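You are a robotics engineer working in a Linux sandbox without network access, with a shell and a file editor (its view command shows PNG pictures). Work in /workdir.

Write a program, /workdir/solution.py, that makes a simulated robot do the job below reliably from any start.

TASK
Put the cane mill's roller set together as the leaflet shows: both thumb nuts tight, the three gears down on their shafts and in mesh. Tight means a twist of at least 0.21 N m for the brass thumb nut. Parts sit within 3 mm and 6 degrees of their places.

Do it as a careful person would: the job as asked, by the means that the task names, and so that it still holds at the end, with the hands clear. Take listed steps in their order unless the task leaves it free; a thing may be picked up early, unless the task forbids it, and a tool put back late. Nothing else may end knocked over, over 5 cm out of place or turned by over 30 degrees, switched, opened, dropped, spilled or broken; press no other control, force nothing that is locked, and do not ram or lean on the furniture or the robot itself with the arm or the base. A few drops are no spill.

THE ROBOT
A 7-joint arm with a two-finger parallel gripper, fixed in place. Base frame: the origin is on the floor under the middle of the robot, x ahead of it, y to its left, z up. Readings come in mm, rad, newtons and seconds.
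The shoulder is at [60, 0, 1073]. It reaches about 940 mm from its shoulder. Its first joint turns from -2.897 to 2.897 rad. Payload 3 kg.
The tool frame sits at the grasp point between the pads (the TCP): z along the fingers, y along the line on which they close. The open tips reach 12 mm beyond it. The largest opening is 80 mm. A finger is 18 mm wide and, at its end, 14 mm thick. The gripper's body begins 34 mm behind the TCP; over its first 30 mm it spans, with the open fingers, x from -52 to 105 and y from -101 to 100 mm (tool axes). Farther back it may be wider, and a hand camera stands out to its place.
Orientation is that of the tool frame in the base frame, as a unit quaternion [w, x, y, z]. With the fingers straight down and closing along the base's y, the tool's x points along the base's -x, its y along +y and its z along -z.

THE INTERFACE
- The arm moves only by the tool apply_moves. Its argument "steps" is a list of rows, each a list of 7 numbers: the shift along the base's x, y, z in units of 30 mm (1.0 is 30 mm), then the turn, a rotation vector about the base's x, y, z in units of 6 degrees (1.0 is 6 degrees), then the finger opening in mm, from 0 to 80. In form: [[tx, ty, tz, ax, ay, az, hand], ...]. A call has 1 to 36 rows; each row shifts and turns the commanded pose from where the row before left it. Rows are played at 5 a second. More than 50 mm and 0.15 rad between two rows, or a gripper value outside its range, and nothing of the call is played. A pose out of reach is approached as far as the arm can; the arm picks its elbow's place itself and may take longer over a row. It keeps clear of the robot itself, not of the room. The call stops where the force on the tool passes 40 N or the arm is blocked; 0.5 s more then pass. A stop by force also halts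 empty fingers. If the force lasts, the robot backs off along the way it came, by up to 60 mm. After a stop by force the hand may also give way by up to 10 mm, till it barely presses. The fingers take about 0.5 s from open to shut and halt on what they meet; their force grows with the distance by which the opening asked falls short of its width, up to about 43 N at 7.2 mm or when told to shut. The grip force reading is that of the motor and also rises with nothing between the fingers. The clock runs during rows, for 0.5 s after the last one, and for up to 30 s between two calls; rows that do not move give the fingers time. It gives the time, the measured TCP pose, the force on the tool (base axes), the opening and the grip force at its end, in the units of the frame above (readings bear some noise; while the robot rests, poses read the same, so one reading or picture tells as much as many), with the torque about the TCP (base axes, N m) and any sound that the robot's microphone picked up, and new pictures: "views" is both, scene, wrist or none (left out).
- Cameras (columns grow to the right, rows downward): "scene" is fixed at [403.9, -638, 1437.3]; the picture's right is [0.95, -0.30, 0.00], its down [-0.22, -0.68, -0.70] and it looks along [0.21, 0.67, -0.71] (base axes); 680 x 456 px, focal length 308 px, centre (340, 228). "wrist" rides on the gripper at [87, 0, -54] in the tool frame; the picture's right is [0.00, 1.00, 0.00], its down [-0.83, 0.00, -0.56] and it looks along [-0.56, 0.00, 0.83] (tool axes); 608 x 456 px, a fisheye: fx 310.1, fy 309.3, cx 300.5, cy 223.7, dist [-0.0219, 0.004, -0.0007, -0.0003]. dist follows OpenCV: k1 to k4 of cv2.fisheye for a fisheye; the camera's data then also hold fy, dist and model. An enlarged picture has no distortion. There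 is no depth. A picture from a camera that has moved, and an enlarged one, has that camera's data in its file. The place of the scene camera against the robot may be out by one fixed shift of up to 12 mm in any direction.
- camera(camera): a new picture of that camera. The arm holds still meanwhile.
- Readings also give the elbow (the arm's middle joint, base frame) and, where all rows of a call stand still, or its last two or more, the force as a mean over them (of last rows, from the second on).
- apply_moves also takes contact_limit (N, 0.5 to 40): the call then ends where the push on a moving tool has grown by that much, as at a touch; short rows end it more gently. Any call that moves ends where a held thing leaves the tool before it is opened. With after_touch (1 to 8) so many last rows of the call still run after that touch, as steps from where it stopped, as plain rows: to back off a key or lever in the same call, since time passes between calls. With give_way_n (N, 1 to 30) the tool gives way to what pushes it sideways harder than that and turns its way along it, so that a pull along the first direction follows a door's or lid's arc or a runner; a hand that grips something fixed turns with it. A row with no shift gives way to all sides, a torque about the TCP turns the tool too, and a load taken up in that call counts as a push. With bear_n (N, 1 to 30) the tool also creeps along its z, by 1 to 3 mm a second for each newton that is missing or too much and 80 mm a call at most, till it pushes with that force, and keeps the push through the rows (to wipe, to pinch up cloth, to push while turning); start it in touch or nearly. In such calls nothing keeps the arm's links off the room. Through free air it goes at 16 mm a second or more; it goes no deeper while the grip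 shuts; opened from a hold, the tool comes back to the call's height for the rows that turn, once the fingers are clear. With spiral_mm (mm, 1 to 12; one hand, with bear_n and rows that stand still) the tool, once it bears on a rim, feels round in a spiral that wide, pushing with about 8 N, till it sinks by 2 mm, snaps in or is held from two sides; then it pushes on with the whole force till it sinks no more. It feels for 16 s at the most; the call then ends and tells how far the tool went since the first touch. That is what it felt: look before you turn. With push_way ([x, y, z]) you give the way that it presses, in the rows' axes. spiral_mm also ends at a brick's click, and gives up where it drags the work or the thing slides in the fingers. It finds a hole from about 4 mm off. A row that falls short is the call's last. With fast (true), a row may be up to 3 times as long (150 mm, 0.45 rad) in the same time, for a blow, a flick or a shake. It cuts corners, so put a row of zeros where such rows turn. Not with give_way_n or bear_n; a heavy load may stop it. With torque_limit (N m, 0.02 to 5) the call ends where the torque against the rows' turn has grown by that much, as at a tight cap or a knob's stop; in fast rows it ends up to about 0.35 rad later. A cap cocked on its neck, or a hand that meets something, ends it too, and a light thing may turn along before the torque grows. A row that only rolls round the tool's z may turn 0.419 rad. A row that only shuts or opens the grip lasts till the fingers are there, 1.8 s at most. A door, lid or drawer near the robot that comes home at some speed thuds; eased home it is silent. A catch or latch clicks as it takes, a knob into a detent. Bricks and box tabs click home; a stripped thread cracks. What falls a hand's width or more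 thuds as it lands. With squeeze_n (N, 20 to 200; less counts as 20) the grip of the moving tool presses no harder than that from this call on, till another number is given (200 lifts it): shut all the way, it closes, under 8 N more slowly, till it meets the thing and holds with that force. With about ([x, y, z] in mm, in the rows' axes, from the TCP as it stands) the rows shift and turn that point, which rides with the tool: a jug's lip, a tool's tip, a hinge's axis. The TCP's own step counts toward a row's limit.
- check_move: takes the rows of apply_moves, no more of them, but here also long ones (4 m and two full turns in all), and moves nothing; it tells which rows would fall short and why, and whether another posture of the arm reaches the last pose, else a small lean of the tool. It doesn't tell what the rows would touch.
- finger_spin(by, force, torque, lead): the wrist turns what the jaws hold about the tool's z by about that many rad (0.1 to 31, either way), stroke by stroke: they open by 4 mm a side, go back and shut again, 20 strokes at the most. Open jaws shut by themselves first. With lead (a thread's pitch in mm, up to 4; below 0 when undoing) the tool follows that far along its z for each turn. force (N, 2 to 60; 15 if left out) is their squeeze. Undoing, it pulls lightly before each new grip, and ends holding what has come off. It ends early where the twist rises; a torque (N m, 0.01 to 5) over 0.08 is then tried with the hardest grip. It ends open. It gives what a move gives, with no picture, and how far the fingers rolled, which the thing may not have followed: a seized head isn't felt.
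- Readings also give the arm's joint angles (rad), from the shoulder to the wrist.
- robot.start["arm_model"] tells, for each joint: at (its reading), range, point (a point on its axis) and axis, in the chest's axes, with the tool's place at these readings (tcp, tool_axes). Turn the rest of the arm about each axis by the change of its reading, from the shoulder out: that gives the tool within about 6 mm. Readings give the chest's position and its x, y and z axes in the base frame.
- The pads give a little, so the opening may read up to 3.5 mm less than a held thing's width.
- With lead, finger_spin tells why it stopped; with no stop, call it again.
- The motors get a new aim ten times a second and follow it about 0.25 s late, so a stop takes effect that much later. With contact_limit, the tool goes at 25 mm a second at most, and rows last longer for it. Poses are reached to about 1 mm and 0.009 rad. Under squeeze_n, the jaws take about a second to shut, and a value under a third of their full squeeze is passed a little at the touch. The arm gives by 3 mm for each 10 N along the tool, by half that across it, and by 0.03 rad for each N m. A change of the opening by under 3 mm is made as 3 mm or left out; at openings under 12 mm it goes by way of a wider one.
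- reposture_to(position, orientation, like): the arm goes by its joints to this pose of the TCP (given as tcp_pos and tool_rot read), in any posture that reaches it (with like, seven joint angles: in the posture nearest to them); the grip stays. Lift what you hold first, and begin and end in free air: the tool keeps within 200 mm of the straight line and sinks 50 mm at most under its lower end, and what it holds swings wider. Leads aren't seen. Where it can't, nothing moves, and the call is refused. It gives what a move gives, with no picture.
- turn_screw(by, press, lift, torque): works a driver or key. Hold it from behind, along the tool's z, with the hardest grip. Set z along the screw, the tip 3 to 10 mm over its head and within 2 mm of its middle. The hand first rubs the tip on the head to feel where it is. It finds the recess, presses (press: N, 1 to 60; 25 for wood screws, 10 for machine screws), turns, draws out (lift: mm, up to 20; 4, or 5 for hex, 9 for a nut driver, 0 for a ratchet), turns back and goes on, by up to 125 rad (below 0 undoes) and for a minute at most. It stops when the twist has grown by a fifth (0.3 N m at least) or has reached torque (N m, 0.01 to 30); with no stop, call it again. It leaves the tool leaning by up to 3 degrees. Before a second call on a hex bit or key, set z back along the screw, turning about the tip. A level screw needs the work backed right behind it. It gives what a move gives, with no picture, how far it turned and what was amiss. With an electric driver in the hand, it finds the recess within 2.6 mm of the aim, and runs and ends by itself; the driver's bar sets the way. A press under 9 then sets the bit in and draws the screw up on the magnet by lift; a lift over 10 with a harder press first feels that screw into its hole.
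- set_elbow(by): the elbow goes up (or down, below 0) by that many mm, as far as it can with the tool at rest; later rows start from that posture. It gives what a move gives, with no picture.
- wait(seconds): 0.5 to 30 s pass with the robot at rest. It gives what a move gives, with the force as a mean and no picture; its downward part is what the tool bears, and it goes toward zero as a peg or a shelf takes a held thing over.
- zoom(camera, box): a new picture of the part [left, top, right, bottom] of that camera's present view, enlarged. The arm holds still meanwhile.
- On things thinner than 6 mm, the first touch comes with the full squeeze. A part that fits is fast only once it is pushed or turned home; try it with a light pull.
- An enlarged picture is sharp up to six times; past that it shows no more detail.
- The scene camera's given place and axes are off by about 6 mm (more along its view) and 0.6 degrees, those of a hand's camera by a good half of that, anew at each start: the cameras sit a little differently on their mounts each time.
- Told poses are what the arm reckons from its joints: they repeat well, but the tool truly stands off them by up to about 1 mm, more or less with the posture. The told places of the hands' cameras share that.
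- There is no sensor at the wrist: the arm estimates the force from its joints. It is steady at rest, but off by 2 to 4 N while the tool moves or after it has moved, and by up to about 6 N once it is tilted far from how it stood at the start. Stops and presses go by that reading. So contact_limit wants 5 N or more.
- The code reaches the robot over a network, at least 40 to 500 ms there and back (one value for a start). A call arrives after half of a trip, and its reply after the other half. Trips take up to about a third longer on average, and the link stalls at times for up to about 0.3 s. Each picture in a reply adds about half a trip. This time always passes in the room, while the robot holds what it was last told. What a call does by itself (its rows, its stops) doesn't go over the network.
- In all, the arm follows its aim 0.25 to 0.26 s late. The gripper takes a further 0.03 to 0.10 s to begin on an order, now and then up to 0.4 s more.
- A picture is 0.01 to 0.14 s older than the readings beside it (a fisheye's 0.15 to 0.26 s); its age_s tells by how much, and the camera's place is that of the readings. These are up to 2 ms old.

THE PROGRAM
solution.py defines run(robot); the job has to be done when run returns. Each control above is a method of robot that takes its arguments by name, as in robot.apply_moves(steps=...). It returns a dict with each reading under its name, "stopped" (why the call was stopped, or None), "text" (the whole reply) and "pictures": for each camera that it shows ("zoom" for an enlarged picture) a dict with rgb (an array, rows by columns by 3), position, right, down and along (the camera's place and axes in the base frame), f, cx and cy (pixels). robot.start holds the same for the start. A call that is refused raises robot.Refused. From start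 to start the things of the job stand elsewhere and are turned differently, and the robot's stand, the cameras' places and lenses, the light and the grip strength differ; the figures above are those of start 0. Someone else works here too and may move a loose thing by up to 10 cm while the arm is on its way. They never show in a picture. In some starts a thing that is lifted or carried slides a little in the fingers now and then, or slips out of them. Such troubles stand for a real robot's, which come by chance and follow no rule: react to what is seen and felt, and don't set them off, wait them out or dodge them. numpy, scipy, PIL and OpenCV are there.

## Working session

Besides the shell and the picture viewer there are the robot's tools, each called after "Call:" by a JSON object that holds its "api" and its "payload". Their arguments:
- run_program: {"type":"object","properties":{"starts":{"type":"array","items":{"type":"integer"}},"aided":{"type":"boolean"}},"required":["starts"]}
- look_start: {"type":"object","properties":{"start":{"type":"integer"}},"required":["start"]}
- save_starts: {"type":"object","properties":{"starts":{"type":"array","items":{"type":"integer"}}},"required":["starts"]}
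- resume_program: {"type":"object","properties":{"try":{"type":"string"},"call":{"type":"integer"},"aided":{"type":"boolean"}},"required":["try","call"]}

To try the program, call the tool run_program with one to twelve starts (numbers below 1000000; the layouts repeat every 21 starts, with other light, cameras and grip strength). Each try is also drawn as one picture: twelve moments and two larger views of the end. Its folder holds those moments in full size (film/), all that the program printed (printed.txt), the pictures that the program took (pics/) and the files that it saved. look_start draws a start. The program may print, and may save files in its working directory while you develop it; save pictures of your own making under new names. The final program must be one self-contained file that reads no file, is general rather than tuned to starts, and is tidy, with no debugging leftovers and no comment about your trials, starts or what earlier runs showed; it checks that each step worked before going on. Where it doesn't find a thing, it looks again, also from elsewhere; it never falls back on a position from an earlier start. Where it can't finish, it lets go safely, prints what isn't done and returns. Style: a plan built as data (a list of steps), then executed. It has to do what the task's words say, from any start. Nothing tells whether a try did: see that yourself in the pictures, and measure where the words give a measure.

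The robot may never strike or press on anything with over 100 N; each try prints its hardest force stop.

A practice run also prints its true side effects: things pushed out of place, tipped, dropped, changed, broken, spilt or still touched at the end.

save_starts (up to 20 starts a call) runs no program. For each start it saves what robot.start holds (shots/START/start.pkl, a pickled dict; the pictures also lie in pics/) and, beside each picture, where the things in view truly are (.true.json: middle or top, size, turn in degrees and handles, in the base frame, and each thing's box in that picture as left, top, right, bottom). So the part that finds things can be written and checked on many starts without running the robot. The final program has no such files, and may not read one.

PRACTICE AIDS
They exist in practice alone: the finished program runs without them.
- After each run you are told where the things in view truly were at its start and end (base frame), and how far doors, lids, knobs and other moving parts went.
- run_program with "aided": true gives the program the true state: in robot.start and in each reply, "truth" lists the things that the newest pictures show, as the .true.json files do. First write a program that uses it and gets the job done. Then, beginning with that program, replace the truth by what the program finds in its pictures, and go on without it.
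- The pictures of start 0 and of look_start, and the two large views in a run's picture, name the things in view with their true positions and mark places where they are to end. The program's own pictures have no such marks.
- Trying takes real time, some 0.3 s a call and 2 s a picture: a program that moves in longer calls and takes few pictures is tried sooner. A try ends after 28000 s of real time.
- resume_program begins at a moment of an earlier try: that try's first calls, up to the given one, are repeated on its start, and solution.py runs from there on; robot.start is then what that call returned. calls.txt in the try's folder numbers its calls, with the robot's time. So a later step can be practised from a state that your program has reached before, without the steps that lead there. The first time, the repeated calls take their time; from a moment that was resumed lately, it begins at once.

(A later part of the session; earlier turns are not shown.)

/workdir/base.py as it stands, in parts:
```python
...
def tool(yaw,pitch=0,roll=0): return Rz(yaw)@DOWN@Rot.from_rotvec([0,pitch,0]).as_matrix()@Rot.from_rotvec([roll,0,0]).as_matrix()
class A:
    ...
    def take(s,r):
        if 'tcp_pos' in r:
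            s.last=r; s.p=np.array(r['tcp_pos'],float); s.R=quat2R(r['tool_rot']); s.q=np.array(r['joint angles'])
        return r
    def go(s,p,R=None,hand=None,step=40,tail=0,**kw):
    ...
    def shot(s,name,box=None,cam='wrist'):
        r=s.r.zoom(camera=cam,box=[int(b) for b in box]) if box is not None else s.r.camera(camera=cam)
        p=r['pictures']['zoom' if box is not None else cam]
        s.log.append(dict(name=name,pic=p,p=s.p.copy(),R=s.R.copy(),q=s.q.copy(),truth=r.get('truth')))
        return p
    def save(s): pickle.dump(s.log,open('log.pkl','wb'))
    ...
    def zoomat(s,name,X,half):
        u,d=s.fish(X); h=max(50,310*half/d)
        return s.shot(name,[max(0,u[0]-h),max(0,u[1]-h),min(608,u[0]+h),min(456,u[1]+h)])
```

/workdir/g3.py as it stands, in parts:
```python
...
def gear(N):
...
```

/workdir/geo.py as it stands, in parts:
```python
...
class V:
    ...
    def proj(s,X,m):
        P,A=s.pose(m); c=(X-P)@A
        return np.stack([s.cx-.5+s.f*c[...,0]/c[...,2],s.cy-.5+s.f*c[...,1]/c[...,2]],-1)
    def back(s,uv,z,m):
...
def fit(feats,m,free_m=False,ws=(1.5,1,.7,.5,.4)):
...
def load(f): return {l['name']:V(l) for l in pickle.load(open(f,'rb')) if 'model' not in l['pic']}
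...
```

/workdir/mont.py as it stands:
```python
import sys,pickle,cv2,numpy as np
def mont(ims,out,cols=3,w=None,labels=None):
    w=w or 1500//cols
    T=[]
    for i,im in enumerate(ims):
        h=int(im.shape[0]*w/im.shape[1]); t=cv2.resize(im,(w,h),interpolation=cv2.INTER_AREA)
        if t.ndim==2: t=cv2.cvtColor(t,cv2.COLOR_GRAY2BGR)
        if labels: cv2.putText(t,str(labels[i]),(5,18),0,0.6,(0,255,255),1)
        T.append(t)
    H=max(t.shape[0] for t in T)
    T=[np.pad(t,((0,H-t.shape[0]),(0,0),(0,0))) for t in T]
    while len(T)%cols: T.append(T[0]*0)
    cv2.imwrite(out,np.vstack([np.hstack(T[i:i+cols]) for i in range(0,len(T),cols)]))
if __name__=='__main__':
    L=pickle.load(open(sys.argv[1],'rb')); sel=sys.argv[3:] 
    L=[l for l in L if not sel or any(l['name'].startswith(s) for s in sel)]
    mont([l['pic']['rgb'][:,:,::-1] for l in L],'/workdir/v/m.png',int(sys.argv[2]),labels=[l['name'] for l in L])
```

View /workdir/v/m.png

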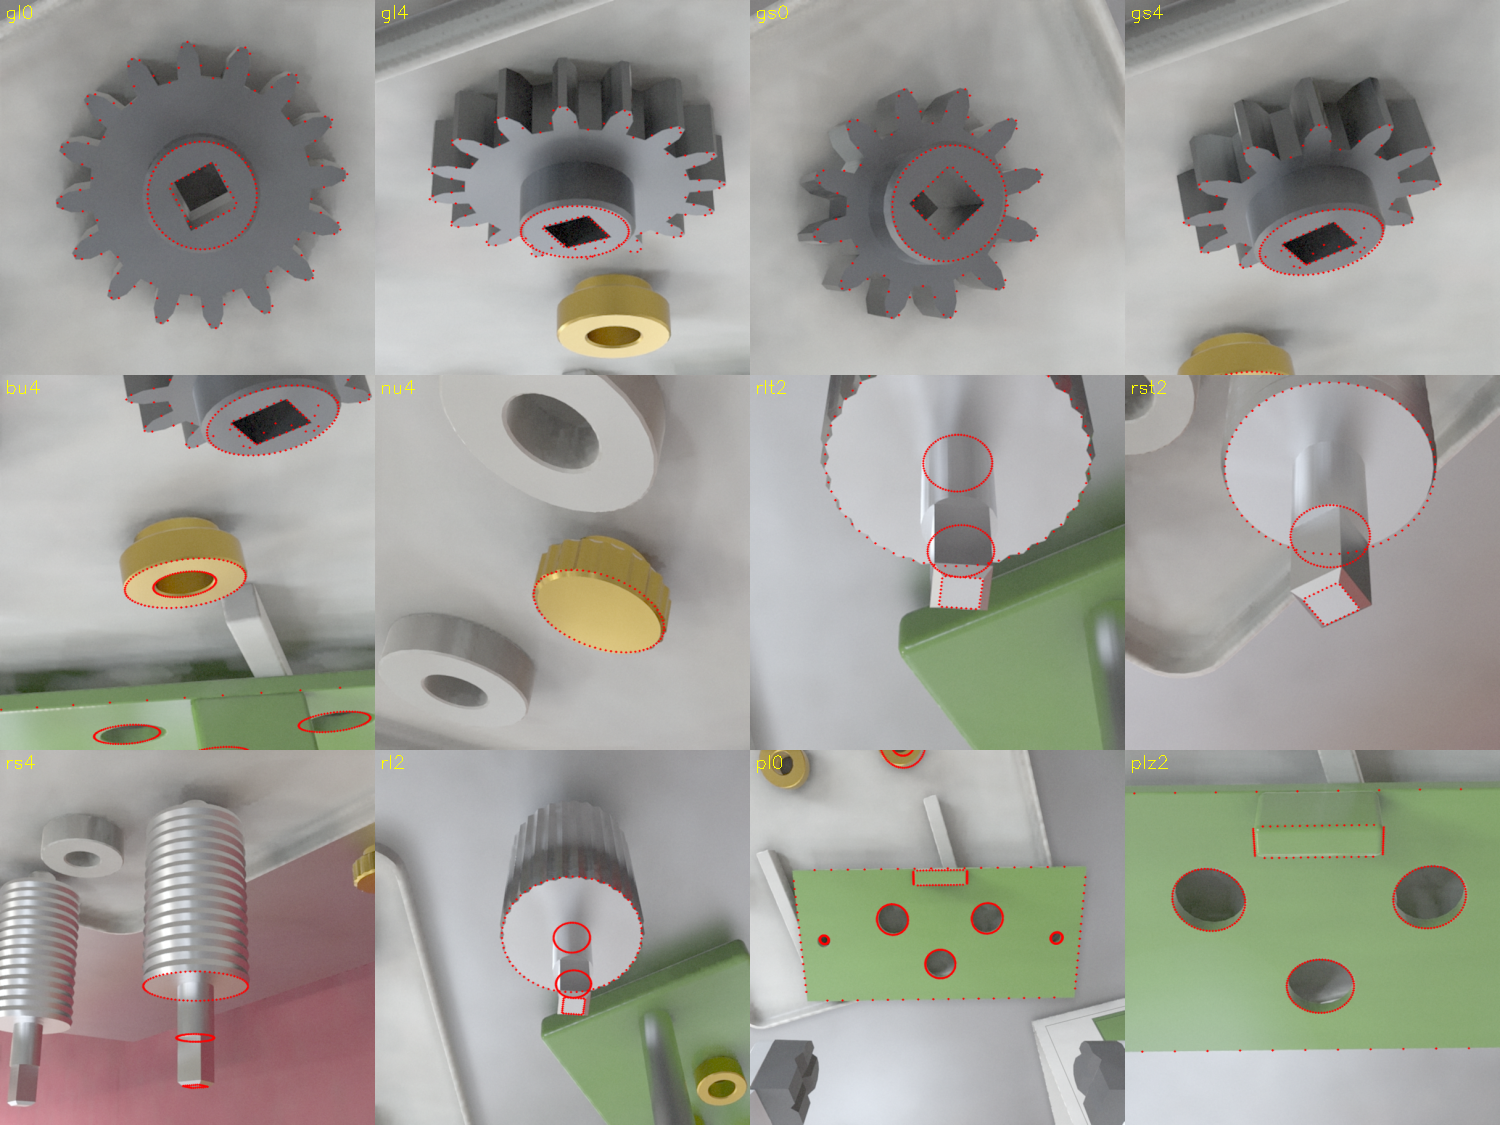

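```bash
cd /workdir; sed -i 's/return np.stack(\[s.cx-.5+s.f\*c\[...,0\]\/c\[...,2\],s.cy-.5+s.f\*c\[...,1\]\/c\[...,2\]\],-1)/f=s.f*(1+m[6]\/100) if len(m)>6 else s.f\n        return np.stack([s.cx-.5+f*c[...,0]\/c[...,2],s.cy-.5+f*c[...,1]\/c[...,2]],-1)/; s/x\[-6:\]/x[-len(m):]/g' geo.py; sed -n '/^def sq/,/return fn/p' g3.py >> geo.py
cat > g4.py <<'E'
from geo import *
D=load('runs/005_start12/log.pkl'); D4=load('runs/004_start12/log.pkl')
G=lambda p,n:[D[p+str(i)] for i in range(n)]
m0,Q=pickle.load(open('m12.pkl','rb')); Q.update(pickle.load(open('f12.pkl','rb')))
fw=[D4['f%d'%i] for i in range(9)]
for m in (m0,np.r_[m0,0]):
    F={}
    for k in 'o0 o1 o2'.split(): F[k]=[circle,Q[k],G('fb',6)+fw]
    F['pas']=[circle,Q['pas'],G('pa',6)+fw]; F['pbs']=[circle,Q['pbs'],G('pb',6)+fw]
    F['glt']=[gear(16),Q['glt'],G('gl',5)]; F['gst']=[gear(12),Q['gst'],G('gs',5)]
    F['glq']=[sq,Q['glq'],G('gl',5)]; F['gsq']=[sq,Q['gsq'],G('gs',5)]
    F['buo']=[circle,Q['buo'],G('bu',5)]; F['pl']=[rect,Q['pl'],G('pl',4)]
    for i in range(5): F['ph%d'%i]=[circle,Q['ph%d'%i],G('pl',4)+G('plz',4)*(i<3)]
    F['ph3'][1][3]=4.5
    F['rsb']=[circle,Q['rsb'],G('rs',5)]; F['rsq']=[sq,Q['rsq'],G('rst',4)];F['rlq']=[sq,Q['rlq'],G('rlt',4)]
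    m=fit(F,m,True,ws=(1,.7,.5,.4)); print(m)
    for k in F: print(k,F[k][1])
    d=lambda a,b:np.linalg.norm(F[a][1][:2]-F[b][1][:2])
    print(d('o0','o1'),d('o0','o2'),d('o1','o2'),d('pas','pbs'),d('ph0','ph1'),d('ph0','ph2'),d('ph3','ph4'))
    pickle.dump((m,{k:f[1] for k,f in F.items()}),open('m12_%d.pkl'%len(m),'wb'))
E
python3 g4.py
```

```text
rms 0.09222465612381862 6887
[-3.8  -0.57 -2.38 -0.13  0.22 -0.31]
o0 [438.91 431.11 773.46  13.98]
o1 [465.42 498.28 773.89  13.98]
o2 [485.86 451.41 773.68  13.9 ]
pas [433.82 374.92 848.75   9.03]
pbs [500.09 542.99 848.67   9.06]
glt [574.18 150.44 756.26  24.55  32.43   2.45   1.35 -44.88]
gst [511.5  212.95 756.19  17.29  25.11   2.44   1.34 -27.91]
glq [574.17 150.47 766.32   5.43 -45.  ]
gsq [511.49 212.93 766.25   5.45 -27.88]
buo [592.7  248.59 758.56  15.56]
pl [701.45 337.46 761.87 108.51  52.05 -61.26]
ph0 [706.59 298.74 762.03  11.94]
ph1 [671.74 362.45 761.92  11.89]
ph2 [720.94 347.98 761.98  11.92]
ph3 [746.85 258.94 762.1    4.6 ]
ph4 [659.85 417.79 761.74   4.6 ]
rsb [202.28 708.53 825.62  20.09]
rsq [202.26 708.54 863.54   3.45 111.35]
rlq [389.98 277.72 859.37   3.43 125.78]
72.21036163824864 51.14955466939421 51.134459209075985 180.66308024070472 72.6135987383285 51.28889686922766 181.1200791248594
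rms 0.09294118441038211 6922
[-3.81 -0.6  -2.31 -0.13  0.22 -0.31 -0.41]
o0 [438.81 431.01 773.43  14.03]
o1 [465.4  498.48 773.81  14.03]
o2 [485.93 451.39 773.67  13.96]
pas [433.76 374.71 848.94   9.05]
pbs [500.21 543.25 848.92   9.09]
glt [574.18 150.44 756.28  24.65  32.56   2.46   1.36 -44.87]
gst [511.28 213.12 756.25  17.34  25.18   2.45   1.34 -27.9 ]
glq [574.15 150.44 766.38   5.47 -45.05]
gsq [511.29 213.12 766.33   5.45 -27.96]
buo [592.7  248.96 758.67  15.6 ]
pl [701.39 337.41 762.08 108.84  52.23 -61.24]
ph0 [706.59 298.57 762.07  11.99]
ph1 [671.62 362.53 761.95  11.94]
ph2 [721.02 348.01 761.99  11.96]
ph3 [746.97 258.63 762.2    4.6 ]
ph4 [659.69 418.07 761.82   4.62]
rsb [202.29 708.51 825.68  20.17]
rsq [202.27 708.55 863.7    3.45 111.27]
rlq [389.98 277.73 859.48   3.44 125.84]
72.52267501833592 51.34428858803021 51.37242394784029 181.16786690543637 72.8944296920782 51.50394887960596 181.76672260801027
```

```bash
cd /workdir
cat > e3.py <<'E'
def run(robot):
    a=A(robot); np.set_printoptions(precision=2,suppress=True)
    a.go([468,380,960],tool(0.8))
    p0=a.p.copy(); R0=a.R.copy()
    def mv(rows,tag,**kw):
        r=a.take(robot.apply_moves(steps=[[x[0]/30,x[1]/30,x[2]/30,x[3]/6,x[4]/6,x[5]/6,a.hand] for x in rows],**kw))
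        print(tag,a.p-p0,np.degrees(Rot.from_matrix(a.R@R0.T).as_rotvec()),r['contact_force'],r['moment'],r['clock'],r['stopped'] or '')
    Z=[0]*6
    for i in range(8): mv([[.3,0,0,0,0,0]],'x.3')
    for i in range(8): mv([[-.3,0,0,0,0,0]],'x-.3')
    for i in range(4):
        mv([[0,0,10,0,0,0]],'up'); mv([[0,0,-10,0,0,0]],'dn')
    for i in range(2):
        mv([[10,0,0,0,0,0]],'x+'); mv([[-10,0,0,0,0,0]],'x-'); mv([[0,10,0,0,0,0]],'y+'); mv([[0,-10,0,0,0,0]],'y-')
    mv([Z]*10,'still')
    for i in range(6): mv([[0,0,0,0,0,.3]],'yaw.3')
    for i in range(6): mv([[0,0,0,0,0,-.3]],'yaw-.3')
    for i in range(6): mv([[0,0,-3,0,0,0]],'z-3')
    mv([[0,0,18,0,0,0]],'z+18')
    for i in range(3): mv([[0,0,-6,0,0,0]],'z-6 cl',contact_limit=8)
    a.shot('h80',[100,280,260,440]); a.shot('h80b',[350,280,510,440])
    a.go(a.p,hand=30,tail=3); a.shot('h30',[220,250,380,410])
    a.go(a.p,hand=10,tail=3); a.shot('h10',[240,280,360,400]);a.shot('h10f')
    a.go(a.p,hand=0,tail=3); a.shot('h0',[240,280,360,400]); print(a.last['opening'],a.last['finger_force'])
    a.go([330,380,1050],tool(-0.3),hand=40); a.shot('s1',[360,0,680,228],'scene')
    a.go([330,380,1050],tool(1.3),hand=40); a.shot('s2',[360,0,680,228],'scene')
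    a.save()
E
cat base.py e3.py > solution.py
```

```text
(no output)
```

Call:
{"api": "run_program", "payload": {"starts": [12], "aided": true}}

```text
start 12: the program ran to its end; ended at 84 s after 69 calls; force stops 0; side effects: none; picture: runs/006_start12/film.png
truly, at the start (base frame, mm): cane mill frame middle [468.0, 458.0, 800.0], turned -112.0 degrees; large mill roller middle [391.0, 277.0, 799.0], turned 126.0 degrees; brass bush middle [593.0, 248.0, 751.0], turned -176.0 degrees; large gear middle [575.0, 150.0, 755.0], turned -45.0 degrees; small mill roller middle [203.0, 708.0, 803.0], turned 111.0 degrees; brass bush middle [644.0, 183.0, 751.0], turned -60.0 degrees; small gear middle [513.0, 213.0, 755.0], turned -28.0 degrees; small mill roller middle [295.0, 758.0, 803.0], turned -138.0 degrees; brass bush middle [745.0, 164.0, 751.0], turned 169.0 degrees; small gear middle [637.0, 88.0, 755.0], turned -11.0 degrees; bearing plate middle [702.0, 338.0, 771.0], turned -61.0 degrees; brass thumb nut middle [279.0, 613.0, 753.0], turned 35.0 degrees; brass thumb nut middle [118.0, 773.0, 749.0], turned 152.0 degrees; gear tray middle [647.0, 223.0, 748.0], turned -45.0 degrees
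truly, at the end (base frame, mm): cane mill frame middle [468.0, 458.0, 800.0], turned -112.0 degrees; large mill roller middle [391.0, 277.0, 799.0], turned 126.0 degrees; brass bush middle [593.0, 248.0, 751.0], turned -176.0 degrees; large gear middle [575.0, 150.0, 755.0], turned -45.0 degrees; small mill roller middle [203.0, 708.0, 803.0], turned 111.0 degrees; brass bush middle [644.0, 183.0, 751.0], turned -60.0 degrees; small gear middle [513.0, 213.0, 755.0], turned -28.0 degrees; small mill roller middle [295.0, 758.0, 803.0], turned -138.0 degrees; brass bush middle [745.0, 164.0, 751.0], turned 169.0 degrees; small gear middle [637.0, 88.0, 755.0], turned -11.0 degrees; bearing plate middle [702.0, 338.0, 771.0], turned -61.0 degrees; brass thumb nut middle [279.0, 613.0, 753.0], turned 35.0 degrees; brass thumb nut middle [118.0, 773.0, 749.0], turned 152.0 degrees; roller tray middle [237.0, 628.0, 748.0], turned -51.0 degrees
 10.4 -0.7] [ 0.   -0.   -0.26] [-0.5, -1.0, 0.2] [-0.06, -0.16, 0.02] 33.0 
y- [ 0.3  0.2 -0.4] [ 0.15 -0.06 -0.26] [0.9, -1.0, -0.9] [-0.07, 0.12, -0.05] 34.1 
x+ [10.5  0.1 -0.5] [ 0.   -0.   -0.26] [-0.8, 0.1, 0.6] [-0.18, -0.12, -0.02] 35.2 
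x- [ 0.7  0.1 -0.5] [ 0.15 -0.06 -0.26] [-0.5, -1.9, 0.0] [0.13, -0.04, 0.08] 36.3 
y+ [ 0.7 10.6 -0.3] [ 0.   -0.   -0.26] [-0.1, -1.6, 0.9] [0.09, -0.17, -0.01] 37.5 
y- [ 0.3  0.2 -0.3] [ 0.15 -0.06 -0.26] [0.1, -1.2, 1.0] [0.06, 0.06, -0.06] 38.6 
still [ 0.3  0.4 -0.3] [ 0.15 -0.06 -0.26] [0.0, -1.0, 1.1] [0.04, 0.04, -0.07] 41.5 
yaw.3 [ 0.3  0.4 -0.3] [ 0.15 -0.06  0.21] [0.2, -1.2, 0.5] [0.09, 0.06, -0.04] 42.7 
yaw.3 [ 0.3  0.4 -0.3] [ 0.15 -0.06  0.21] [0.3, -1.2, 0.5] [0.09, 0.06, -0.05] 43.8 
yaw.3 [ 0.3  0.3 -0.3] [ 0.15 -0.06  0.72] [0.4, -0.8, 0.7] [0.05, 0.1, -0.04] 45.0 
yaw.3 [ 0.3  0.4 -0.3] [ 0.15 -0.06  0.72] [0.4, -0.8, 0.7] [0.06, 0.1, -0.04] 46.1 
yaw.3 [ 0.3  0.3 -0.3] [ 0.15 -0.06  1.23] [0.0, -0.3, 0.6] [-0.02, 0.06, -0.03] 47.3 
yaw.3 [ 0.3  0.3 -0.3] [ 0.15 -0.06  1.75] [-0.3, -1.0, 0.5] [0.06, 0.02, -0.02] 48.4 
yaw-.3 [ 0.3  0.4 -0.3] [ 0.04 -0.1   1.23] [-0.1, -0.8, 0.9] [0.03, 0.05, 0.01] 49.5 
yaw-.3 [ 0.3  0.4 -0.3] [ 0.04 -0.1   1.23] [-0.1, -0.7, 0.9] [0.03, 0.05, 0.01] 50.6 
yaw-.3 [ 0.3  0.4 -0.3] [ 0.04 -0.1   0.72] [-0.1, -1.2, 0.9] [0.05, 0.08, 0.0] 51.8 
yaw-.3 [ 0.3  0.4 -0.3] [ 0.04 -0.11  0.26] [0.2, -1.2, 1.4] [0.07, 0.11, 0.02] 52.9 
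yaw-.3 [ 0.3  0.4 -0.3] [ 0.04 -0.11  0.26] [0.3, -1.2, 1.5] [0.08, 0.14, 0.01] 54.1 
yaw-.3 [ 0.3  0.4 -0.3] [ 0.04 -0.11 -0.26] [0.0, -1.1, 0.7] [0.08, 0.1, 0.03] 55.3 
z-3 [ 0.2  0.5 -3.8] [ 0.   -0.   -0.26] [-0.1, 0.5, 1.1] [-0.13, 0.04, -0.01] 56.4 
z-3 [ 0.3  0.7 -6.9] [ 0.   -0.   -0.26] [-2.3, -0.8, 1.8] [0.02, -0.17, -0.03] 57.5 
z-3 [ 0.5  0.7 -9.8] [ 0.04 -0.11 -0.26] [-0.6, -0.4, 1.3] [0.0, -0.05, 0.0] 58.6 
z-3 [  0.3   0.8 -12.7] [ 0.04 -0.11 -0.26] [-1.6, -1.1, 1.1] [0.05, -0.14, 0.0] 59.7 
z-3 [  0.3   0.7 -15.5] [ 0.04 -0.11 -0.26] [-1.0, -1.0, 0.6] [0.06, -0.05, 0.02] 60.9 
z-3 [  0.3   0.8 -18.8] [ 0.   -0.   -0.26] [-1.4, 0.9, 0.9] [-0.08, -0.09, 0.07] 62.0 
z+18 [ 0.4  0.6 -0.3] [ 0.04 -0.11 -0.26] [-1.4, 0.2, 0.4] [-0.1, -0.04, -0.13] 63.1 
z-6 cl [ 0.3  0.6 -6.3] [ 0.   -0.   -0.26] [0.6, -0.3, -0.9] [0.0, 0.12, -0.05] 64.3 
z-6 cl [  0.8  -0.1 -12.2] [ 0.04 -0.11 -0.26] [-1.5, -0.3, 1.5] [0.0, -0.12, -0.04] 65.4 
z-6 cl [  0.7   0.  -18.3] [ 0.   -0.   -0.26] [-0.1, -1.0, 0.7] [0.05, -0.02, -0.03] 66.6 
0.0 17.0
```

```bash
cd /workdir; head -28 runs/006_start12/printed.txt | cut -c1-60; python3 mont.py runs/006_start12/log.pkl 4
```

```text
x.3 [ 0.4  0.2 -0.4] [ 0.15 -0.06 -0.26] [-1.2, -1.1, -0.2] 
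x.3 [ 1.5  0.4 -0.4] [ 0.   -0.   -0.26] [-1.2, -0.4, -0.3] 
x.3 [ 1.6  0.4 -0.4] [ 0.15 -0.06 -0.26] [-1.2, -0.4, -0.3] 
x.3 [ 1.6  0.4 -0.4] [ 0.15 -0.06 -0.26] [-1.2, -0.4, -0.3] 
x.3 [ 1.6  0.4 -0.4] [ 0.15 -0.06 -0.26] [-1.1, -0.4, -0.4] 
x.3 [ 2.6  0.4 -0.2] [ 0.   -0.   -0.26] [-1.3, -0.4, -0.7] 
x.3 [ 2.6  0.5 -0.2] [ 0.15 -0.06 -0.26] [-1.3, -0.5, -0.7] 
x.3 [ 2.6  0.5 -0.2] [ 0.15 -0.06 -0.26] [-1.3, -0.5, -0.7] 
x-.3 [ 2.5  0.5 -0.2] [ 0.15 -0.06 -0.26] [-1.3, -0.4, -0.7]
x-.3 [ 2.6  0.5 -0.2] [ 0.15 -0.06 -0.26] [-1.3, -0.4, -0.7]
x-.3 [ 2.5  0.5 -0.2] [ 0.15 -0.06 -0.26] [-1.4, -0.4, -0.7]
x-.3 [ 1.5  0.4 -0.2] [ 0.15 -0.06 -0.26] [-0.7, -1.2, -1.2]
x-.3 [ 1.6  0.4 -0.2] [ 0.15 -0.06 -0.26] [-0.7, -1.2, -1.1]
x-.3 [ 1.6  0.4 -0.2] [ 0.15 -0.06 -0.26] [-0.6, -1.2, -1.1]
x-.3 [ 0.4  0.3 -0.4] [ 0.15 -0.06 -0.26] [-0.7, -1.9, 0.1] 
x-.3 [ 0.5  0.2 -0.4] [ 0.15 -0.06 -0.26] [-0.6, -1.9, 0.1] 
up [0.3 0.2 9.6] [ 0.   -0.   -0.26] [-0.9, -1.6, 1.5] [0.08
dn [ 0.9  0.4 -0.7] [ 0.15 -0.06 -0.26] [-0.6, -0.7, 1.4] [-
up [ 0.1 -0.1  9.2] [ 0.   -0.   -0.26] [-0.5, -0.1, 0.1] [-
dn [0.4 0.2 0.1] [ 0.15 -0.06 -0.26] [-0.5, -0.9, 0.8] [0.07
up [0.1 0.1 9. ] [ 0.   -0.   -0.26] [-0.3, -1.2, 1.0] [0.07
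dn [ 0.2  0.3 -0.1] [ 0.15 -0.06 -0.26] [-0.5, -0.5, 0.4] [-
up [ 0.8  0.2 10.2] [ 0.15 -0.06 -0.26] [-0.6, -1.0, 0.6] [-
dn [ 0.2  0.4 -0.8] [ 0.15 -0.06 -0.26] [0.3, -0.5, 0.3] [-0
x+ [10.4 -0.3 -1. ] [ 0.   -0.   -0.26] [-1.4, -0.4, -0.4] [
x- [0.1 0.8 0.1] [ 0.15 -0.06 -0.26] [-0.2, -1.4, -1.0] [0.0
y+ [ 0.5 10.4 -0.7] [ 0.   -0.   -0.26] [-0.5, -1.0, 0.2] [-
y- [ 0.3  0.2 -0.4] [ 0.15 -0.06 -0.26] [0.9, -1.0, -0.9] [-
```

View /workdir/v/m.png

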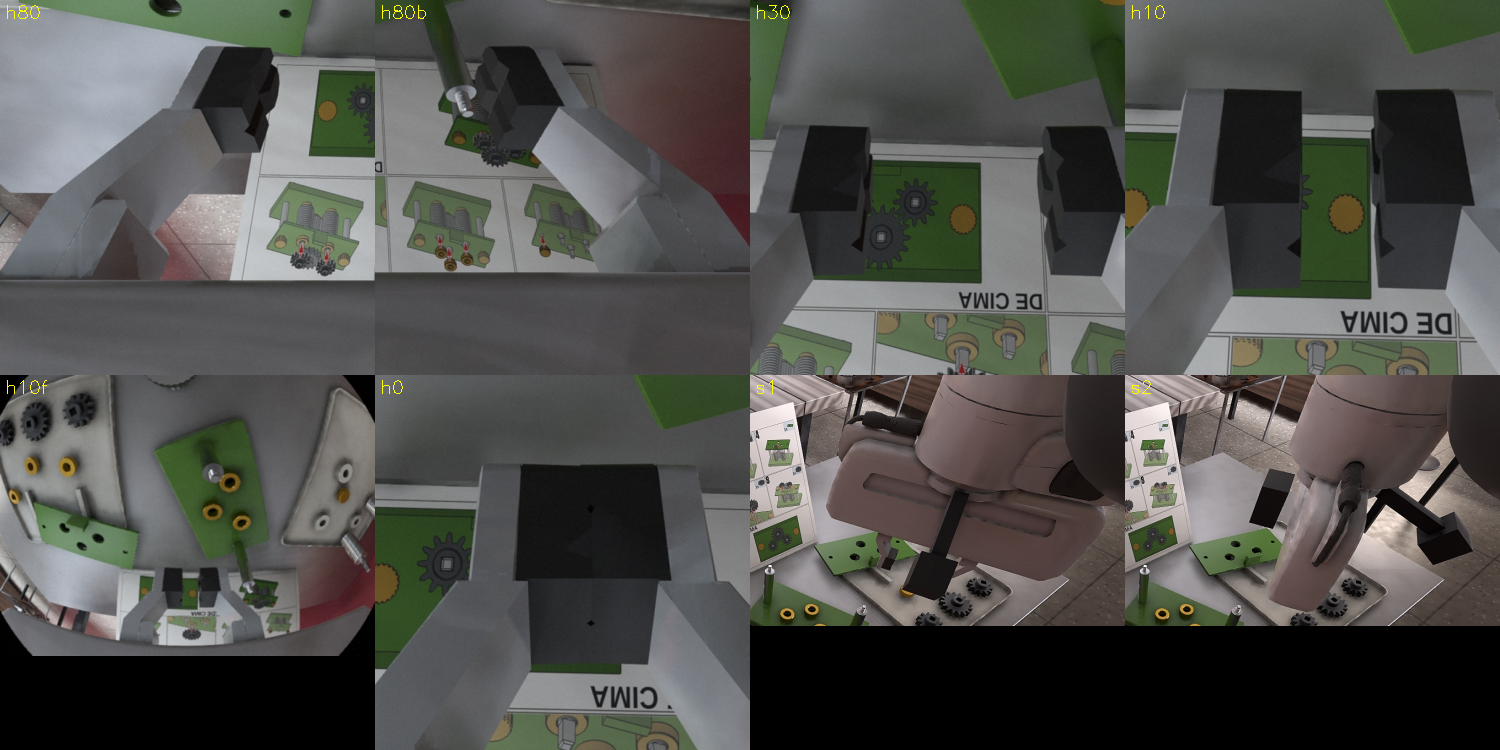

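```bash
cd /workdir
python3 - <<'E'
import pickle,numpy as np
from scipy.spatial.transform import Rotation as Rot
np.set_printoptions(precision=3,suppress=True,linewidth=170)
for s in range(0,20,2):
    d=pickle.load(open(f'shots/{s}/start.pkl','rb')); q=d['tool_rot']; R=Rot.from_quat([*q[1:],q[0]]).as_matrix(); p=d['pictures']['wrist']
    print(s,R.T@(p['position']-d['tcp_pos']),R.T@p['along'],R.T@p['right'],p['f'],p['fy'],p['cx'],p['cy'],p['dist'],p['rgb'].shape,p['rgb'].mean().round())
import json
for s in range(20):
    T={}
    for c in('scene','wrist'):
        for x in json.load(open(f'shots/{s}/pics/000_{c}.true.json'))['things']: T[x['name']]=x
    f=T['cane mill frame']['centre']
    print(s,f[:2],[(k,T[k]['centre'][:2],T[k]['yaw']) for k in('leaflet','roller tray','gear tray') if k in T], set(T)-{'leaflet','roller tray','gear tray','cane mill frame','brass bush','large gear','small gear','bearing plate','brass thumb nut','large mill roller','small mill roller'})
E
```

```text
0 [ 86.602  -0.927 -53.7  ] [-0.562 -0.     0.827] [-0.     1.     0.001] 310.1 309.3 300.5 223.7 [-0.022  0.004 -0.001 -0.   ] (456, 608, 3) 71.0
2 [ 86.899  -0.448 -54.   ] [-0.562  0.002  0.827] [ 0.001  1.    -0.002] 310.1 309.3 300.5 223.7 [-0.022  0.004 -0.001 -0.   ] (456, 608, 3) 88.0
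4 [ 87.     -0.074 -54.   ] [-0.562  0.001  0.827] [ 0.001  1.    -0.   ] 310.1 309.3 300.5 223.7 [-0.022  0.004 -0.001 -0.   ] (456, 608, 3) 88.0
6 [ 86.2   0.5 -53.9] [-0.562  0.001  0.827] [0.001 1.    0.   ] 310.1 309.3 300.5 223.7 [-0.022  0.004 -0.001 -0.   ] (456, 608, 3) 111.0
8 [ 86.908   0.419 -53.527] [-0.562  0.001  0.827] [ 0.001  1.    -0.001] 310.1 309.3 300.5 223.7 [-0.022  0.004 -0.001 -0.   ] (456, 608, 3) 84.0
10 [ 85.801   0.171 -53.499] [-0.561 -0.001  0.828] [0.001 1.    0.002] 310.1 309.3 300.5 223.7 [-0.022  0.004 -0.001 -0.   ] (456, 608, 3) 102.0
12 [ 87.5   0.3 -54. ] [-0.562  0.     0.827] [0. 1. 0.] 310.1 309.3 300.5 223.7 [-0.022  0.004 -0.001 -0.   ] (456, 608, 3) 93.0
14 [ 87.   -0.5 -53.6] [-0.563  0.001  0.827] [-0.001  1.    -0.001] 310.1 309.3 300.5 223.7 [-0.022  0.004 -0.001 -0.   ] (456, 608, 3) 78.0
16 [ 87.2   0.5 -53.9] [-0.562 -0.001  0.827] [-0.001  1.    -0.   ] 310.1 309.3 300.5 223.7 [-0.022  0.004 -0.001 -0.   ] (456, 608, 3) 83.0
18 [ 87.393  -0.3   -53.675] [-0.561 -0.001  0.828] [-0.001  1.     0.   ] 310.1 309.3 300.5 223.7 [-0.022  0.004 -0.001 -0.   ] (456, 608, 3) 77.0
0 [690.0, -3.0] [('roller tray', [708.0, 323.0], -92.0)] set()
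1 [664.0, -57.0] [] set()
2 [424.0, 518.0] [('roller tray', [201.0, 659.0], -49.0)] set()
3 [494.0, 527.0] [('roller tray', [188.0, 682.0], -45.0)] set()
4 [769.0, 150.0] [('roller tray', [649.0, 443.0], -85.0)] set()
5 [764.0, 100.0] [] set()
6 [405.0, 544.0] [('gear tray', [541.0, 258.0], -45.0)] set()
7 [477.0, -478.0] [('leaflet', [679.0, -649.0], -146.0), ('roller tray', [644.0, -237.0], -138.0), ('gear tray', [211.0, -636.0], -128.0)] set()
8 [394.0, 475.0] [('gear tray', [632.0, 274.0], -39.0)] set()
9 [380.0, 515.0] [] set()
10 [356.0, 522.0] [('roller tray', [117.0, 682.0], -45.0), ('gear tray', [556.0, 265.0], -50.0)] set()
11 [615.0, -52.0] [('gear tray', [654.0, -320.0], -94.0)] set()
12 [468.0, 458.0] [('gear tray', [647.0, 223.0], -45.0)] set()
13 [532.0, 467.0] [('roller tray', [293.0, 647.0], -45.0)] set()
14 [400.0, 554.0] [('roller tray', [114.0, 737.0], -53.0)] set()
15 [491.0, 499.0] [('gear tray', [684.0, 240.0], -44.0)] set()
16 [617.0, -411.0] [('gear tray', [347.0, -582.0], -144.0)] set()
17 [774.0, 62.0] [('gear tray', [711.0, -274.0], -97.0)] set()
18 [427.0, 561.0] [('gear tray', [616.0, 298.0], -44.0)] set()
19 [725.0, 96.0] [('gear tray', [673.0, -223.0], -74.0)] set()
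```

```bash
cd /workdir; python3 - <<'E'
import pickle,numpy as np
from scipy.spatial.transform import Rotation as Rot
np.set_printoptions(precision=3,suppress=True,linewidth=170)
L=pickle.load(open('runs/005_start12/log.pkl','rb'))
for l in L[:36]:
    p=l['pic']; R=l['R']; print(l['name'],R.T@(p['position']-l['p']),R.T@p['along'],R.T@p['right'],p['position'])
E
```

```text
fb0 [ 86.426   0.629 -53.308] [-0.563  0.002  0.826] [-0.001  1.    -0.002] [ 442.2  429.3 1006.7]
pa0 [ 86.469   0.629 -53.399] [-0.564  0.002  0.826] [-0.001  1.    -0.002] [ 442.2  429.3 1006.8]
pb0 [ 86.443   0.696 -53.521] [-0.564  0.002  0.826] [-0.     1.    -0.002] [ 442.2  429.4 1006.9]
fb1 [ 87.614  -0.314 -53.105] [-0.563 -0.     0.827] [0.002 1.    0.002] [ 438.1  483.7 1006.2]
pa1 [ 87.572  -0.315 -53.014] [-0.563 -0.     0.827] [0.002 1.    0.002] [ 438.1  483.7 1006.1]
pb1 [ 87.614  -0.314 -53.105] [-0.563 -0.     0.827] [0.002 1.    0.002] [ 438.1  483.7 1006.2]
fb2 [ 87.396   0.461 -53.697] [-0.562 -0.001  0.827] [-0.     1.     0.001] [342.1 508.7 968.1]
pa2 [ 87.36    0.368 -53.796] [-0.562 -0.001  0.827] [-0.     1.     0.001] [342.1 508.6 968.2]
pb2 [ 87.36    0.368 -53.796] [-0.562 -0.001  0.827] [-0.     1.     0.001] [342.1 508.6 968.2]
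fb3 [ 86.67    0.71  -53.689] [-0.562 -0.001  0.827] [-0.001  1.     0.   ] [377.9 357.8 967.9]
pa3 [ 86.67    0.71  -53.689] [-0.562 -0.001  0.827] [-0.001  1.     0.   ] [377.9 357.8 967.9]
pb3 [ 86.67    0.71  -53.689] [-0.562 -0.001  0.827] [-0.001  1.     0.   ] [377.9 357.8 967.9]
fb4 [ 86.077   0.818 -53.517] [-0.564  0.     0.826] [-0.002  1.    -0.001] [531.5 340.  968. ]
pa4 [ 86.166   0.866 -53.617] [-0.564 -0.     0.826] [-0.002  1.    -0.001] [531.5 339.9 968.1]
pb4 [ 86.165   0.866 -53.517] [-0.564 -0.     0.826] [-0.002  1.    -0.001] [531.5 339.9 968. ]
fb5 [ 85.699   0.053 -54.419] [-0.562 -0.     0.827] [0.001 1.    0.001] [ 497.7  432.6 1006.9]
pa5 [ 85.673   0.12  -54.541] [-0.562 -0.     0.827] [0.001 1.    0.001] [ 497.6  432.6 1007. ]
pb5 [ 85.699   0.053 -54.419] [-0.562 -0.     0.827] [0.001 1.    0.001] [ 497.7  432.6 1006.9]
gl0 [ 87.247   0.526 -53.721] [-0.563  0.001  0.827] [ 0.001  1.    -0.   ] [544.8 141.6 952.3]
gs0 [ 87.29    0.526 -53.811] [-0.563  0.001  0.827] [ 0.001  1.    -0.   ] [544.8 141.6 952.4]
bu0 [ 87.29    0.526 -53.811] [-0.563  0.001  0.827] [ 0.001  1.    -0.   ] [544.8 141.6 952.4]
gl1 [ 87.039   0.073 -53.943] [-0.562  0.     0.827] [0.001 1.    0.   ] [507.1 240.8 920.6]
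gs1 [ 87.039   0.073 -53.843] [-0.562  0.     0.827] [0.001 1.    0.   ] [507.1 240.8 920.5]
bu1 [ 87.039   0.073 -53.843] [-0.562  0.     0.827] [0.001 1.    0.   ] [507.1 240.8 920.5]
gl2 [ 87.123   0.8   -53.819] [-0.561  0.     0.828] [-0.     1.    -0.001] [466.9 119.3 919.7]
gs2 [ 87.123   0.8   -53.819] [-0.561  0.     0.828] [-0.001  1.    -0.001] [466.9 119.3 919.7]
bu2 [ 87.123   0.8   -53.819] [-0.561  0.     0.828] [-0.001  1.    -0.001] [466.9 119.3 919.7]
gl3 [ 86.276   0.989 -54.151] [-0.564 -0.     0.826] [-0.001  1.    -0.001] [567.  39. 921.]
gs3 [ 86.282   1.089 -54.051] [-0.564 -0.     0.826] [-0.002  1.    -0.001] [566.9  39.  920.9]
bu3 [ 86.282   1.089 -54.051] [-0.564 -0.     0.826] [-0.002  1.    -0.001] [566.9  39.  920.9]
gl4 [ 86.77    0.402 -53.908] [-0.562  0.002  0.827] [ 0.001  1.    -0.001] [386.1  94.5 872.8]
gs4 [ 86.77    0.402 -53.908] [-0.562  0.002  0.827] [ 0.001  1.    -0.001] [386.1  94.5 872.8]
bu4 [ 86.77    0.402 -53.908] [-0.562  0.002  0.827] [ 0.001  1.    -0.001] [386.1  94.5 872.8]
pl0 [ 86.987   0.612 -53.52 ] [-0.562  0.001  0.827] [-0.001  1.    -0.001] [ 646.3  307.6 1017.1]
plz0 [ 86.987   0.612 -53.52 ] [-0.562  0.001  0.827] [-0.001  1.    -0.001] [ 646.3  307.6 1017.1]
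pl1 [ 87.616  -0.019 -53.545] [-0.562  0.001  0.827] [ 0.001  1.    -0.001] [577.5 416.4 980. ]
```

```bash
cd /workdir; cat > e4.py <<'E'
def run(robot):
    a=A(robot); np.set_printoptions(precision=2,suppress=True)
    a.go([468,380,960],tool(0.8)); a.go([540,195,800],tool(0.5),tail=3)
    def mv(rows,tag,**kw):
        r=a.take(robot.apply_moves(steps=[[x[0]/30,x[1]/30,x[2]/30,x[3]/6,x[4]/6,x[5]/6,a.hand] for x in rows],**kw))
        a.zoomat(tag,[513,213,760],45); a.log[-1]['row']=np.sum(rows,0)
    mv([[0]*6],'0')
    for i in range(6): mv([[.3,0,0,0,0,0]],'x.3')
    for i in range(4): mv([[0,-.3,0,0,0,0]],'y-.3')
    for i in range(5): mv([[0,0,0,0,0,.2]],'yaw.2')
    for i in range(3):
        mv([[0,0,10,0,0,0]],'up'); mv([[0,0,-10,0,0,0]],'dn')
    for i in range(2):
        mv([[10,0,0,0,0,0]],'x+'); mv([[-10,0,0,0,0,0]],'x-')
    for i in range(4): mv([[0,0,0,.2,0,0]],'rx.2')
    a.save()
E
cat base.py e4.py > solution.py
```

```text
(no output)
```

Call:
{"api": "run_program", "payload": {"starts": [12], "aided": true}}

```text
start 12: the program ran to its end; ended at 59 s after 62 calls; force stops 0; side effects: none; picture: runs/007_start12/film.png
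truly, at the start (base frame, mm): cane mill frame middle [468.0, 458.0, 800.0], turned -112.0 degrees; large mill roller middle [391.0, 277.0, 799.0], turned 126.0 degrees; brass bush middle [593.0, 248.0, 751.0], turned -176.0 degrees; large gear middle [575.0, 150.0, 755.0], turned -45.0 degrees; small mill roller middle [203.0, 708.0, 803.0], turned 111.0 degrees; brass bush middle [644.0, 183.0, 751.0], turned -60.0 degrees; small gear middle [513.0, 213.0, 755.0], turned -28.0 degrees; small mill roller middle [295.0, 758.0, 803.0], turned -138.0 degrees; brass bush middle [745.0, 164.0, 751.0], turned 169.0 degrees; small gear middle [637.0, 88.0, 755.0], turned -11.0 degrees; bearing plate middle [702.0, 338.0, 771.0], turned -61.0 degrees; brass thumb nut middle [279.0, 613.0, 753.0], turned 35.0 degrees; brass thumb nut middle [118.0, 773.0, 749.0], turned 152.0 degrees; gear tray middle [647.0, 223.0, 748.0], turned -45.0 degrees
truly, at the end (base frame, mm): cane mill frame middle [468.0, 458.0, 800.0], turned -112.0 degrees; large mill roller middle [391.0, 277.0, 799.0], turned 126.0 degrees; brass bush middle [593.0, 248.0, 751.0], turned -176.0 degrees; large gear middle [575.0, 150.0, 755.0], turned -45.0 degrees; small mill roller middle [203.0, 708.0, 803.0], turned 111.0 degrees; brass bush middle [644.0, 183.0, 751.0], turned -60.0 degrees; small gear middle [513.0, 213.0, 755.0], turned -28.0 degrees; small mill roller middle [295.0, 758.0, 803.0], turned -138.0 degrees; brass bush middle [745.0, 164.0, 751.0], turned 169.0 degrees; small gear middle [637.0, 88.0, 755.0], turned -11.0 degrees; bearing plate middle [702.0, 338.0, 771.0], turned -61.0 degrees; brass thumb nut middle [279.0, 613.0, 753.0], turned 35.0 degrees; brass thumb nut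 middle [118.0, 773.0, 749.0], turned 152.0 degrees; gear tray middle [647.0, 223.0, 748.0], turned -45.0 degrees
```

```bash
cd /workdir; cat > g5.py <<'E'
from geo import *
import io,contextlib
L=pickle.load(open('runs/007_start12/log.pkl','rb'))
m,Q=pickle.load(open('m12_6.pkl','rb'))
cmd=np.zeros(6); q0=Q['gst']
for i,l in enumerate(L):
    v=V(l); cmd=cmd+l['row']
    fn=lambda q:gear(12)([q[0],q[1],*q0[2:7],q[2]])
    F={'g':[fn,[q0[0],q0[1],q0[7]],[v]]}
    with contextlib.redirect_stdout(io.StringIO()): fit(F,m,ws=(2,1.5,1,.5,.3))
    tc=v.P-(v.A@np.array([[0,-.8269,-.5623],[1,0,0],[0,-.5623,.8269]]).T)@np.array([87,0,-54])
    if i==0: p0,c0,A0,R0=l['p'],tc,v.A,l['R']
    print(l['name'].ljust(6),'cmd',cmd[[0,1,2,3,5]],'tcp',l['p']-p0,'camtcp',tc-c0,'rot',np.degrees(Rot.from_matrix(v.A@A0.T).as_rotvec()),'gear',F['g'][1]-q0[[0,1,7]])
E
python3 g5.py
```

```text
0      cmd [0. 0. 0. 0. 0.] tcp [0. 0. 0.] camtcp [0. 0. 0.] rot [-0. -0. -0.] gear [ 0.5  -0.07  0.04]
x.3    cmd [0.3 0.  0.  0.  0. ] tcp [ 0.6  0.  -0.3] camtcp [0.51 0.33 0.32] rot [-0.   -0.02  0.02] gear [0.44 0.12 0.05]
x.3    cmd [0.6 0.  0.  0.  0. ] tcp [ 0.5  0.1 -0.1] camtcp [0.51 0.33 0.32] rot [ 0.   -0.01  0.02] gear [0.43 0.14 0.05]
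x.3    cmd [0.9 0.  0.  0.  0. ] tcp [ 0.5  0.1 -0.1] camtcp [0.51 0.33 0.32] rot [ 0.   -0.01  0.02] gear [0.41 0.12 0.06]
x.3    cmd [1.2 0.  0.  0.  0. ] tcp [ 1.5  0.  -0.1] camtcp [1.71 0.59 0.09] rot [-0.01  0.   -0.01] gear [0.54 0.11 0.01]
x.3    cmd [1.5 0.  0.  0.  0. ] tcp [ 1.5  0.1 -0.1] camtcp [1.71 0.59 0.09] rot [-0.    0.   -0.01] gear [ 0.53  0.09 -0.01]
x.3    cmd [1.8 0.  0.  0.  0. ] tcp [ 1.5  0.1 -0.1] camtcp [1.71 0.59 0.09] rot [-0.01  0.   -0.01] gear [ 0.52  0.07 -0.02]
y-.3   cmd [ 1.8 -0.3  0.   0.   0. ] tcp [ 1.5  0.1 -0.1] camtcp [1.71 0.59 0.09] rot [-0.01  0.   -0.01] gear [ 0.53  0.06 -0.  ]
y-.3   cmd [ 1.8 -0.6  0.   0.   0. ] tcp [ 1.8 -0.9 -0.1] camtcp [ 1.83 -0.73  0.3 ] rot [-0.01 -0.01 -0.01] gear [ 0.52 -0.12  0.  ]
y-.3   cmd [ 1.8 -0.9  0.   0.   0. ] tcp [ 1.8 -0.9 -0.1] camtcp [ 1.72 -0.73  0.2 ] rot [-0.02 -0.01 -0.01] gear [ 0.39 -0.18  0.  ]
y-.3   cmd [ 1.8 -1.2  0.   0.   0. ] tcp [ 1.8 -0.9 -0.1] camtcp [ 1.82 -0.73  0.2 ] rot [-0.02 -0.01 -0.01] gear [ 0.5  -0.17  0.  ]
yaw.2  cmd [ 1.8 -1.2  0.   0.   0.2] tcp [ 1.8 -0.9 -0.1] camtcp [ 1.95 -0.75  0.5 ] rot [-0.   -0.    0.49] gear [ 0.77 -0.02  0.04]
yaw.2  cmd [ 1.8 -1.2  0.   0.   0.4] tcp [ 1.8 -0.9 -0.1] camtcp [ 1.95 -0.75  0.5 ] rot [-0.   -0.    0.49] gear [ 0.76 -0.04  0.01]
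yaw.2  cmd [ 1.8 -1.2  0.   0.   0.6] tcp [ 1.8 -0.9 -0.1] camtcp [ 1.95 -0.75  0.4 ] rot [-0.   -0.    0.49] gear [ 0.73 -0.07  0.03]
yaw.2  cmd [ 1.8 -1.2  0.   0.   0.8] tcp [ 1.8 -0.9 -0.1] camtcp [ 1.88 -0.6   0.58] rot [-0.01  0.01  0.99] gear [ 0.71  0.19 -0.  ]
yaw.2  cmd [ 1.8 -1.2  0.   0.   1. ] tcp [ 1.8 -0.9 -0.1] camtcp [ 1.88 -0.59  0.57] rot [-0.01  0.01  0.99] gear [ 0.72  0.19 -0.03]
up     cmd [ 1.8 -1.2 10.   0.   1. ] tcp [ 1.4 -0.8 10.2] camtcp [ 1.68 -0.57 10.6 ] rot [-0.   -0.01  1.  ] gear [0.63 0.19 0.02]
dn     cmd [ 1.8 -1.2  0.   0.   1. ] tcp [ 1.5 -0.8  0.4] camtcp [ 1.7  -0.57  0.44] rot [ 0.01 -0.02  0.99] gear [0.39 0.   0.03]
up     cmd [ 1.8 -1.2 10.   0.   1. ] tcp [ 1.5 -1.   9.7] camtcp [ 1.47 -0.77  9.87] rot [-0.01  0.01  1.  ] gear [ 0.21 -0.31 -0.01]
dn     cmd [ 1.8 -1.2  0.   0.   1. ] tcp [ 1.8 -1.   0.6] camtcp [ 1.68 -0.67  0.81] rot [ 0. -0.  1.] gear [ 0.5  -0.07  0.01]
up     cmd [ 1.8 -1.2 10.   0.   1. ] tcp [ 1.1 -0.8  9.6] camtcp [ 1.77 -0.57 10.17] rot [-0.01  0.01  1.  ] gear [ 0.66 -0.07  0.05]
dn     cmd [ 1.8 -1.2  0.   0.   1. ] tcp [ 1.5 -0.9  0.4] camtcp [ 1.57 -0.35  0.81] rot [ 0.01 -0.    1.01] gear [0.58 0.25 0.  ]
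x+     cmd [11.8 -1.2  0.   0.   1. ] tcp [11.7 -0.8 -0.6] camtcp [11.76 -0.64 -0.01] rot [0.   0.   1.02] gear [0.35 0.29 0.04]
x-     cmd [ 1.8 -1.2  0.   0.   1. ] tcp [ 2.2 -0.8  0.6] camtcp [ 2.29 -0.56  0.92] rot [ 0.02 -0.01  1.  ] gear [ 0.46  0.22 -0.03]
x+     cmd [11.8 -1.2  0.   0.   1. ] tcp [11.5 -1.7 -0.5] camtcp [11.56 -1.36 -0.22] rot [-0.01  0.01  1.01] gear [0.42 0.05 0.02]
x-     cmd [ 1.8 -1.2  0.   0.   1. ] tcp [ 1.5 -1.3  0.7] camtcp [ 1.68 -0.86  1.03] rot [ 0.01 -0.02  1.  ] gear [ 0.6   0.19 -0.03]
rx.2   cmd [ 1.8 -1.2  0.   0.2  1. ] tcp [ 1.5 -1.4  0.4] camtcp [ 1.68 -0.86  1.01] rot [ 0.01 -0.01  1.  ] gear [ 0.61  0.24 -0.05]
rx.2   cmd [ 1.8 -1.2  0.   0.4  1. ] tcp [ 1.4 -1.   0.5] camtcp [ 1.73 -0.37  0.38] rot [ 0.4  -0.3   1.01] gear [ 0.47  0.1  -0.01]
rx.2   cmd [ 1.8 -1.2  0.   0.6  1. ] tcp [ 1.4 -1.1  0.4] camtcp [ 1.74 -0.48  0.38] rot [ 0.4  -0.29  1.01] gear [ 0.49 -0.   -0.  ]
rx.2   cmd [ 1.8 -1.2  0.   0.8  1. ] tcp [ 1.4 -1.3  0.4] camtcp [ 1.55 -0.73  0.82] rot [ 0.88 -0.2   1.01] gear [ 0.41  0.1  -0.  ]
```

```bash
cd /workdir
cat > e5.py <<'E'
def run(robot):
    a=A(robot); np.set_printoptions(precision=2,suppress=True)
    f=[t for t in robot.start['truth'] if t['name']=='cane mill frame'][0]['centre']
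    az0=np.arctan2(f[1],f[0]-60)
    offs=[-36,-18,0,18,36]
    if np.arctan2(a.p[1],a.p[0]-60)>az0: offs=offs[::-1]
    a.go([a.p[0],a.p[1],1075])
    for o in offs:
        az=az0+np.radians(o)
        a.go([60+550*np.cos(az),550*np.sin(az),1075],tool(az),tail=1)
        a.shot('z%d'%o,[130,0,470,340])
        if o==0: a.shot('f%d'%o)
    a.shot('s',None,'scene')
    a.save()
E
cat base.py e5.py > solution.py
```

```text
(no output)
```

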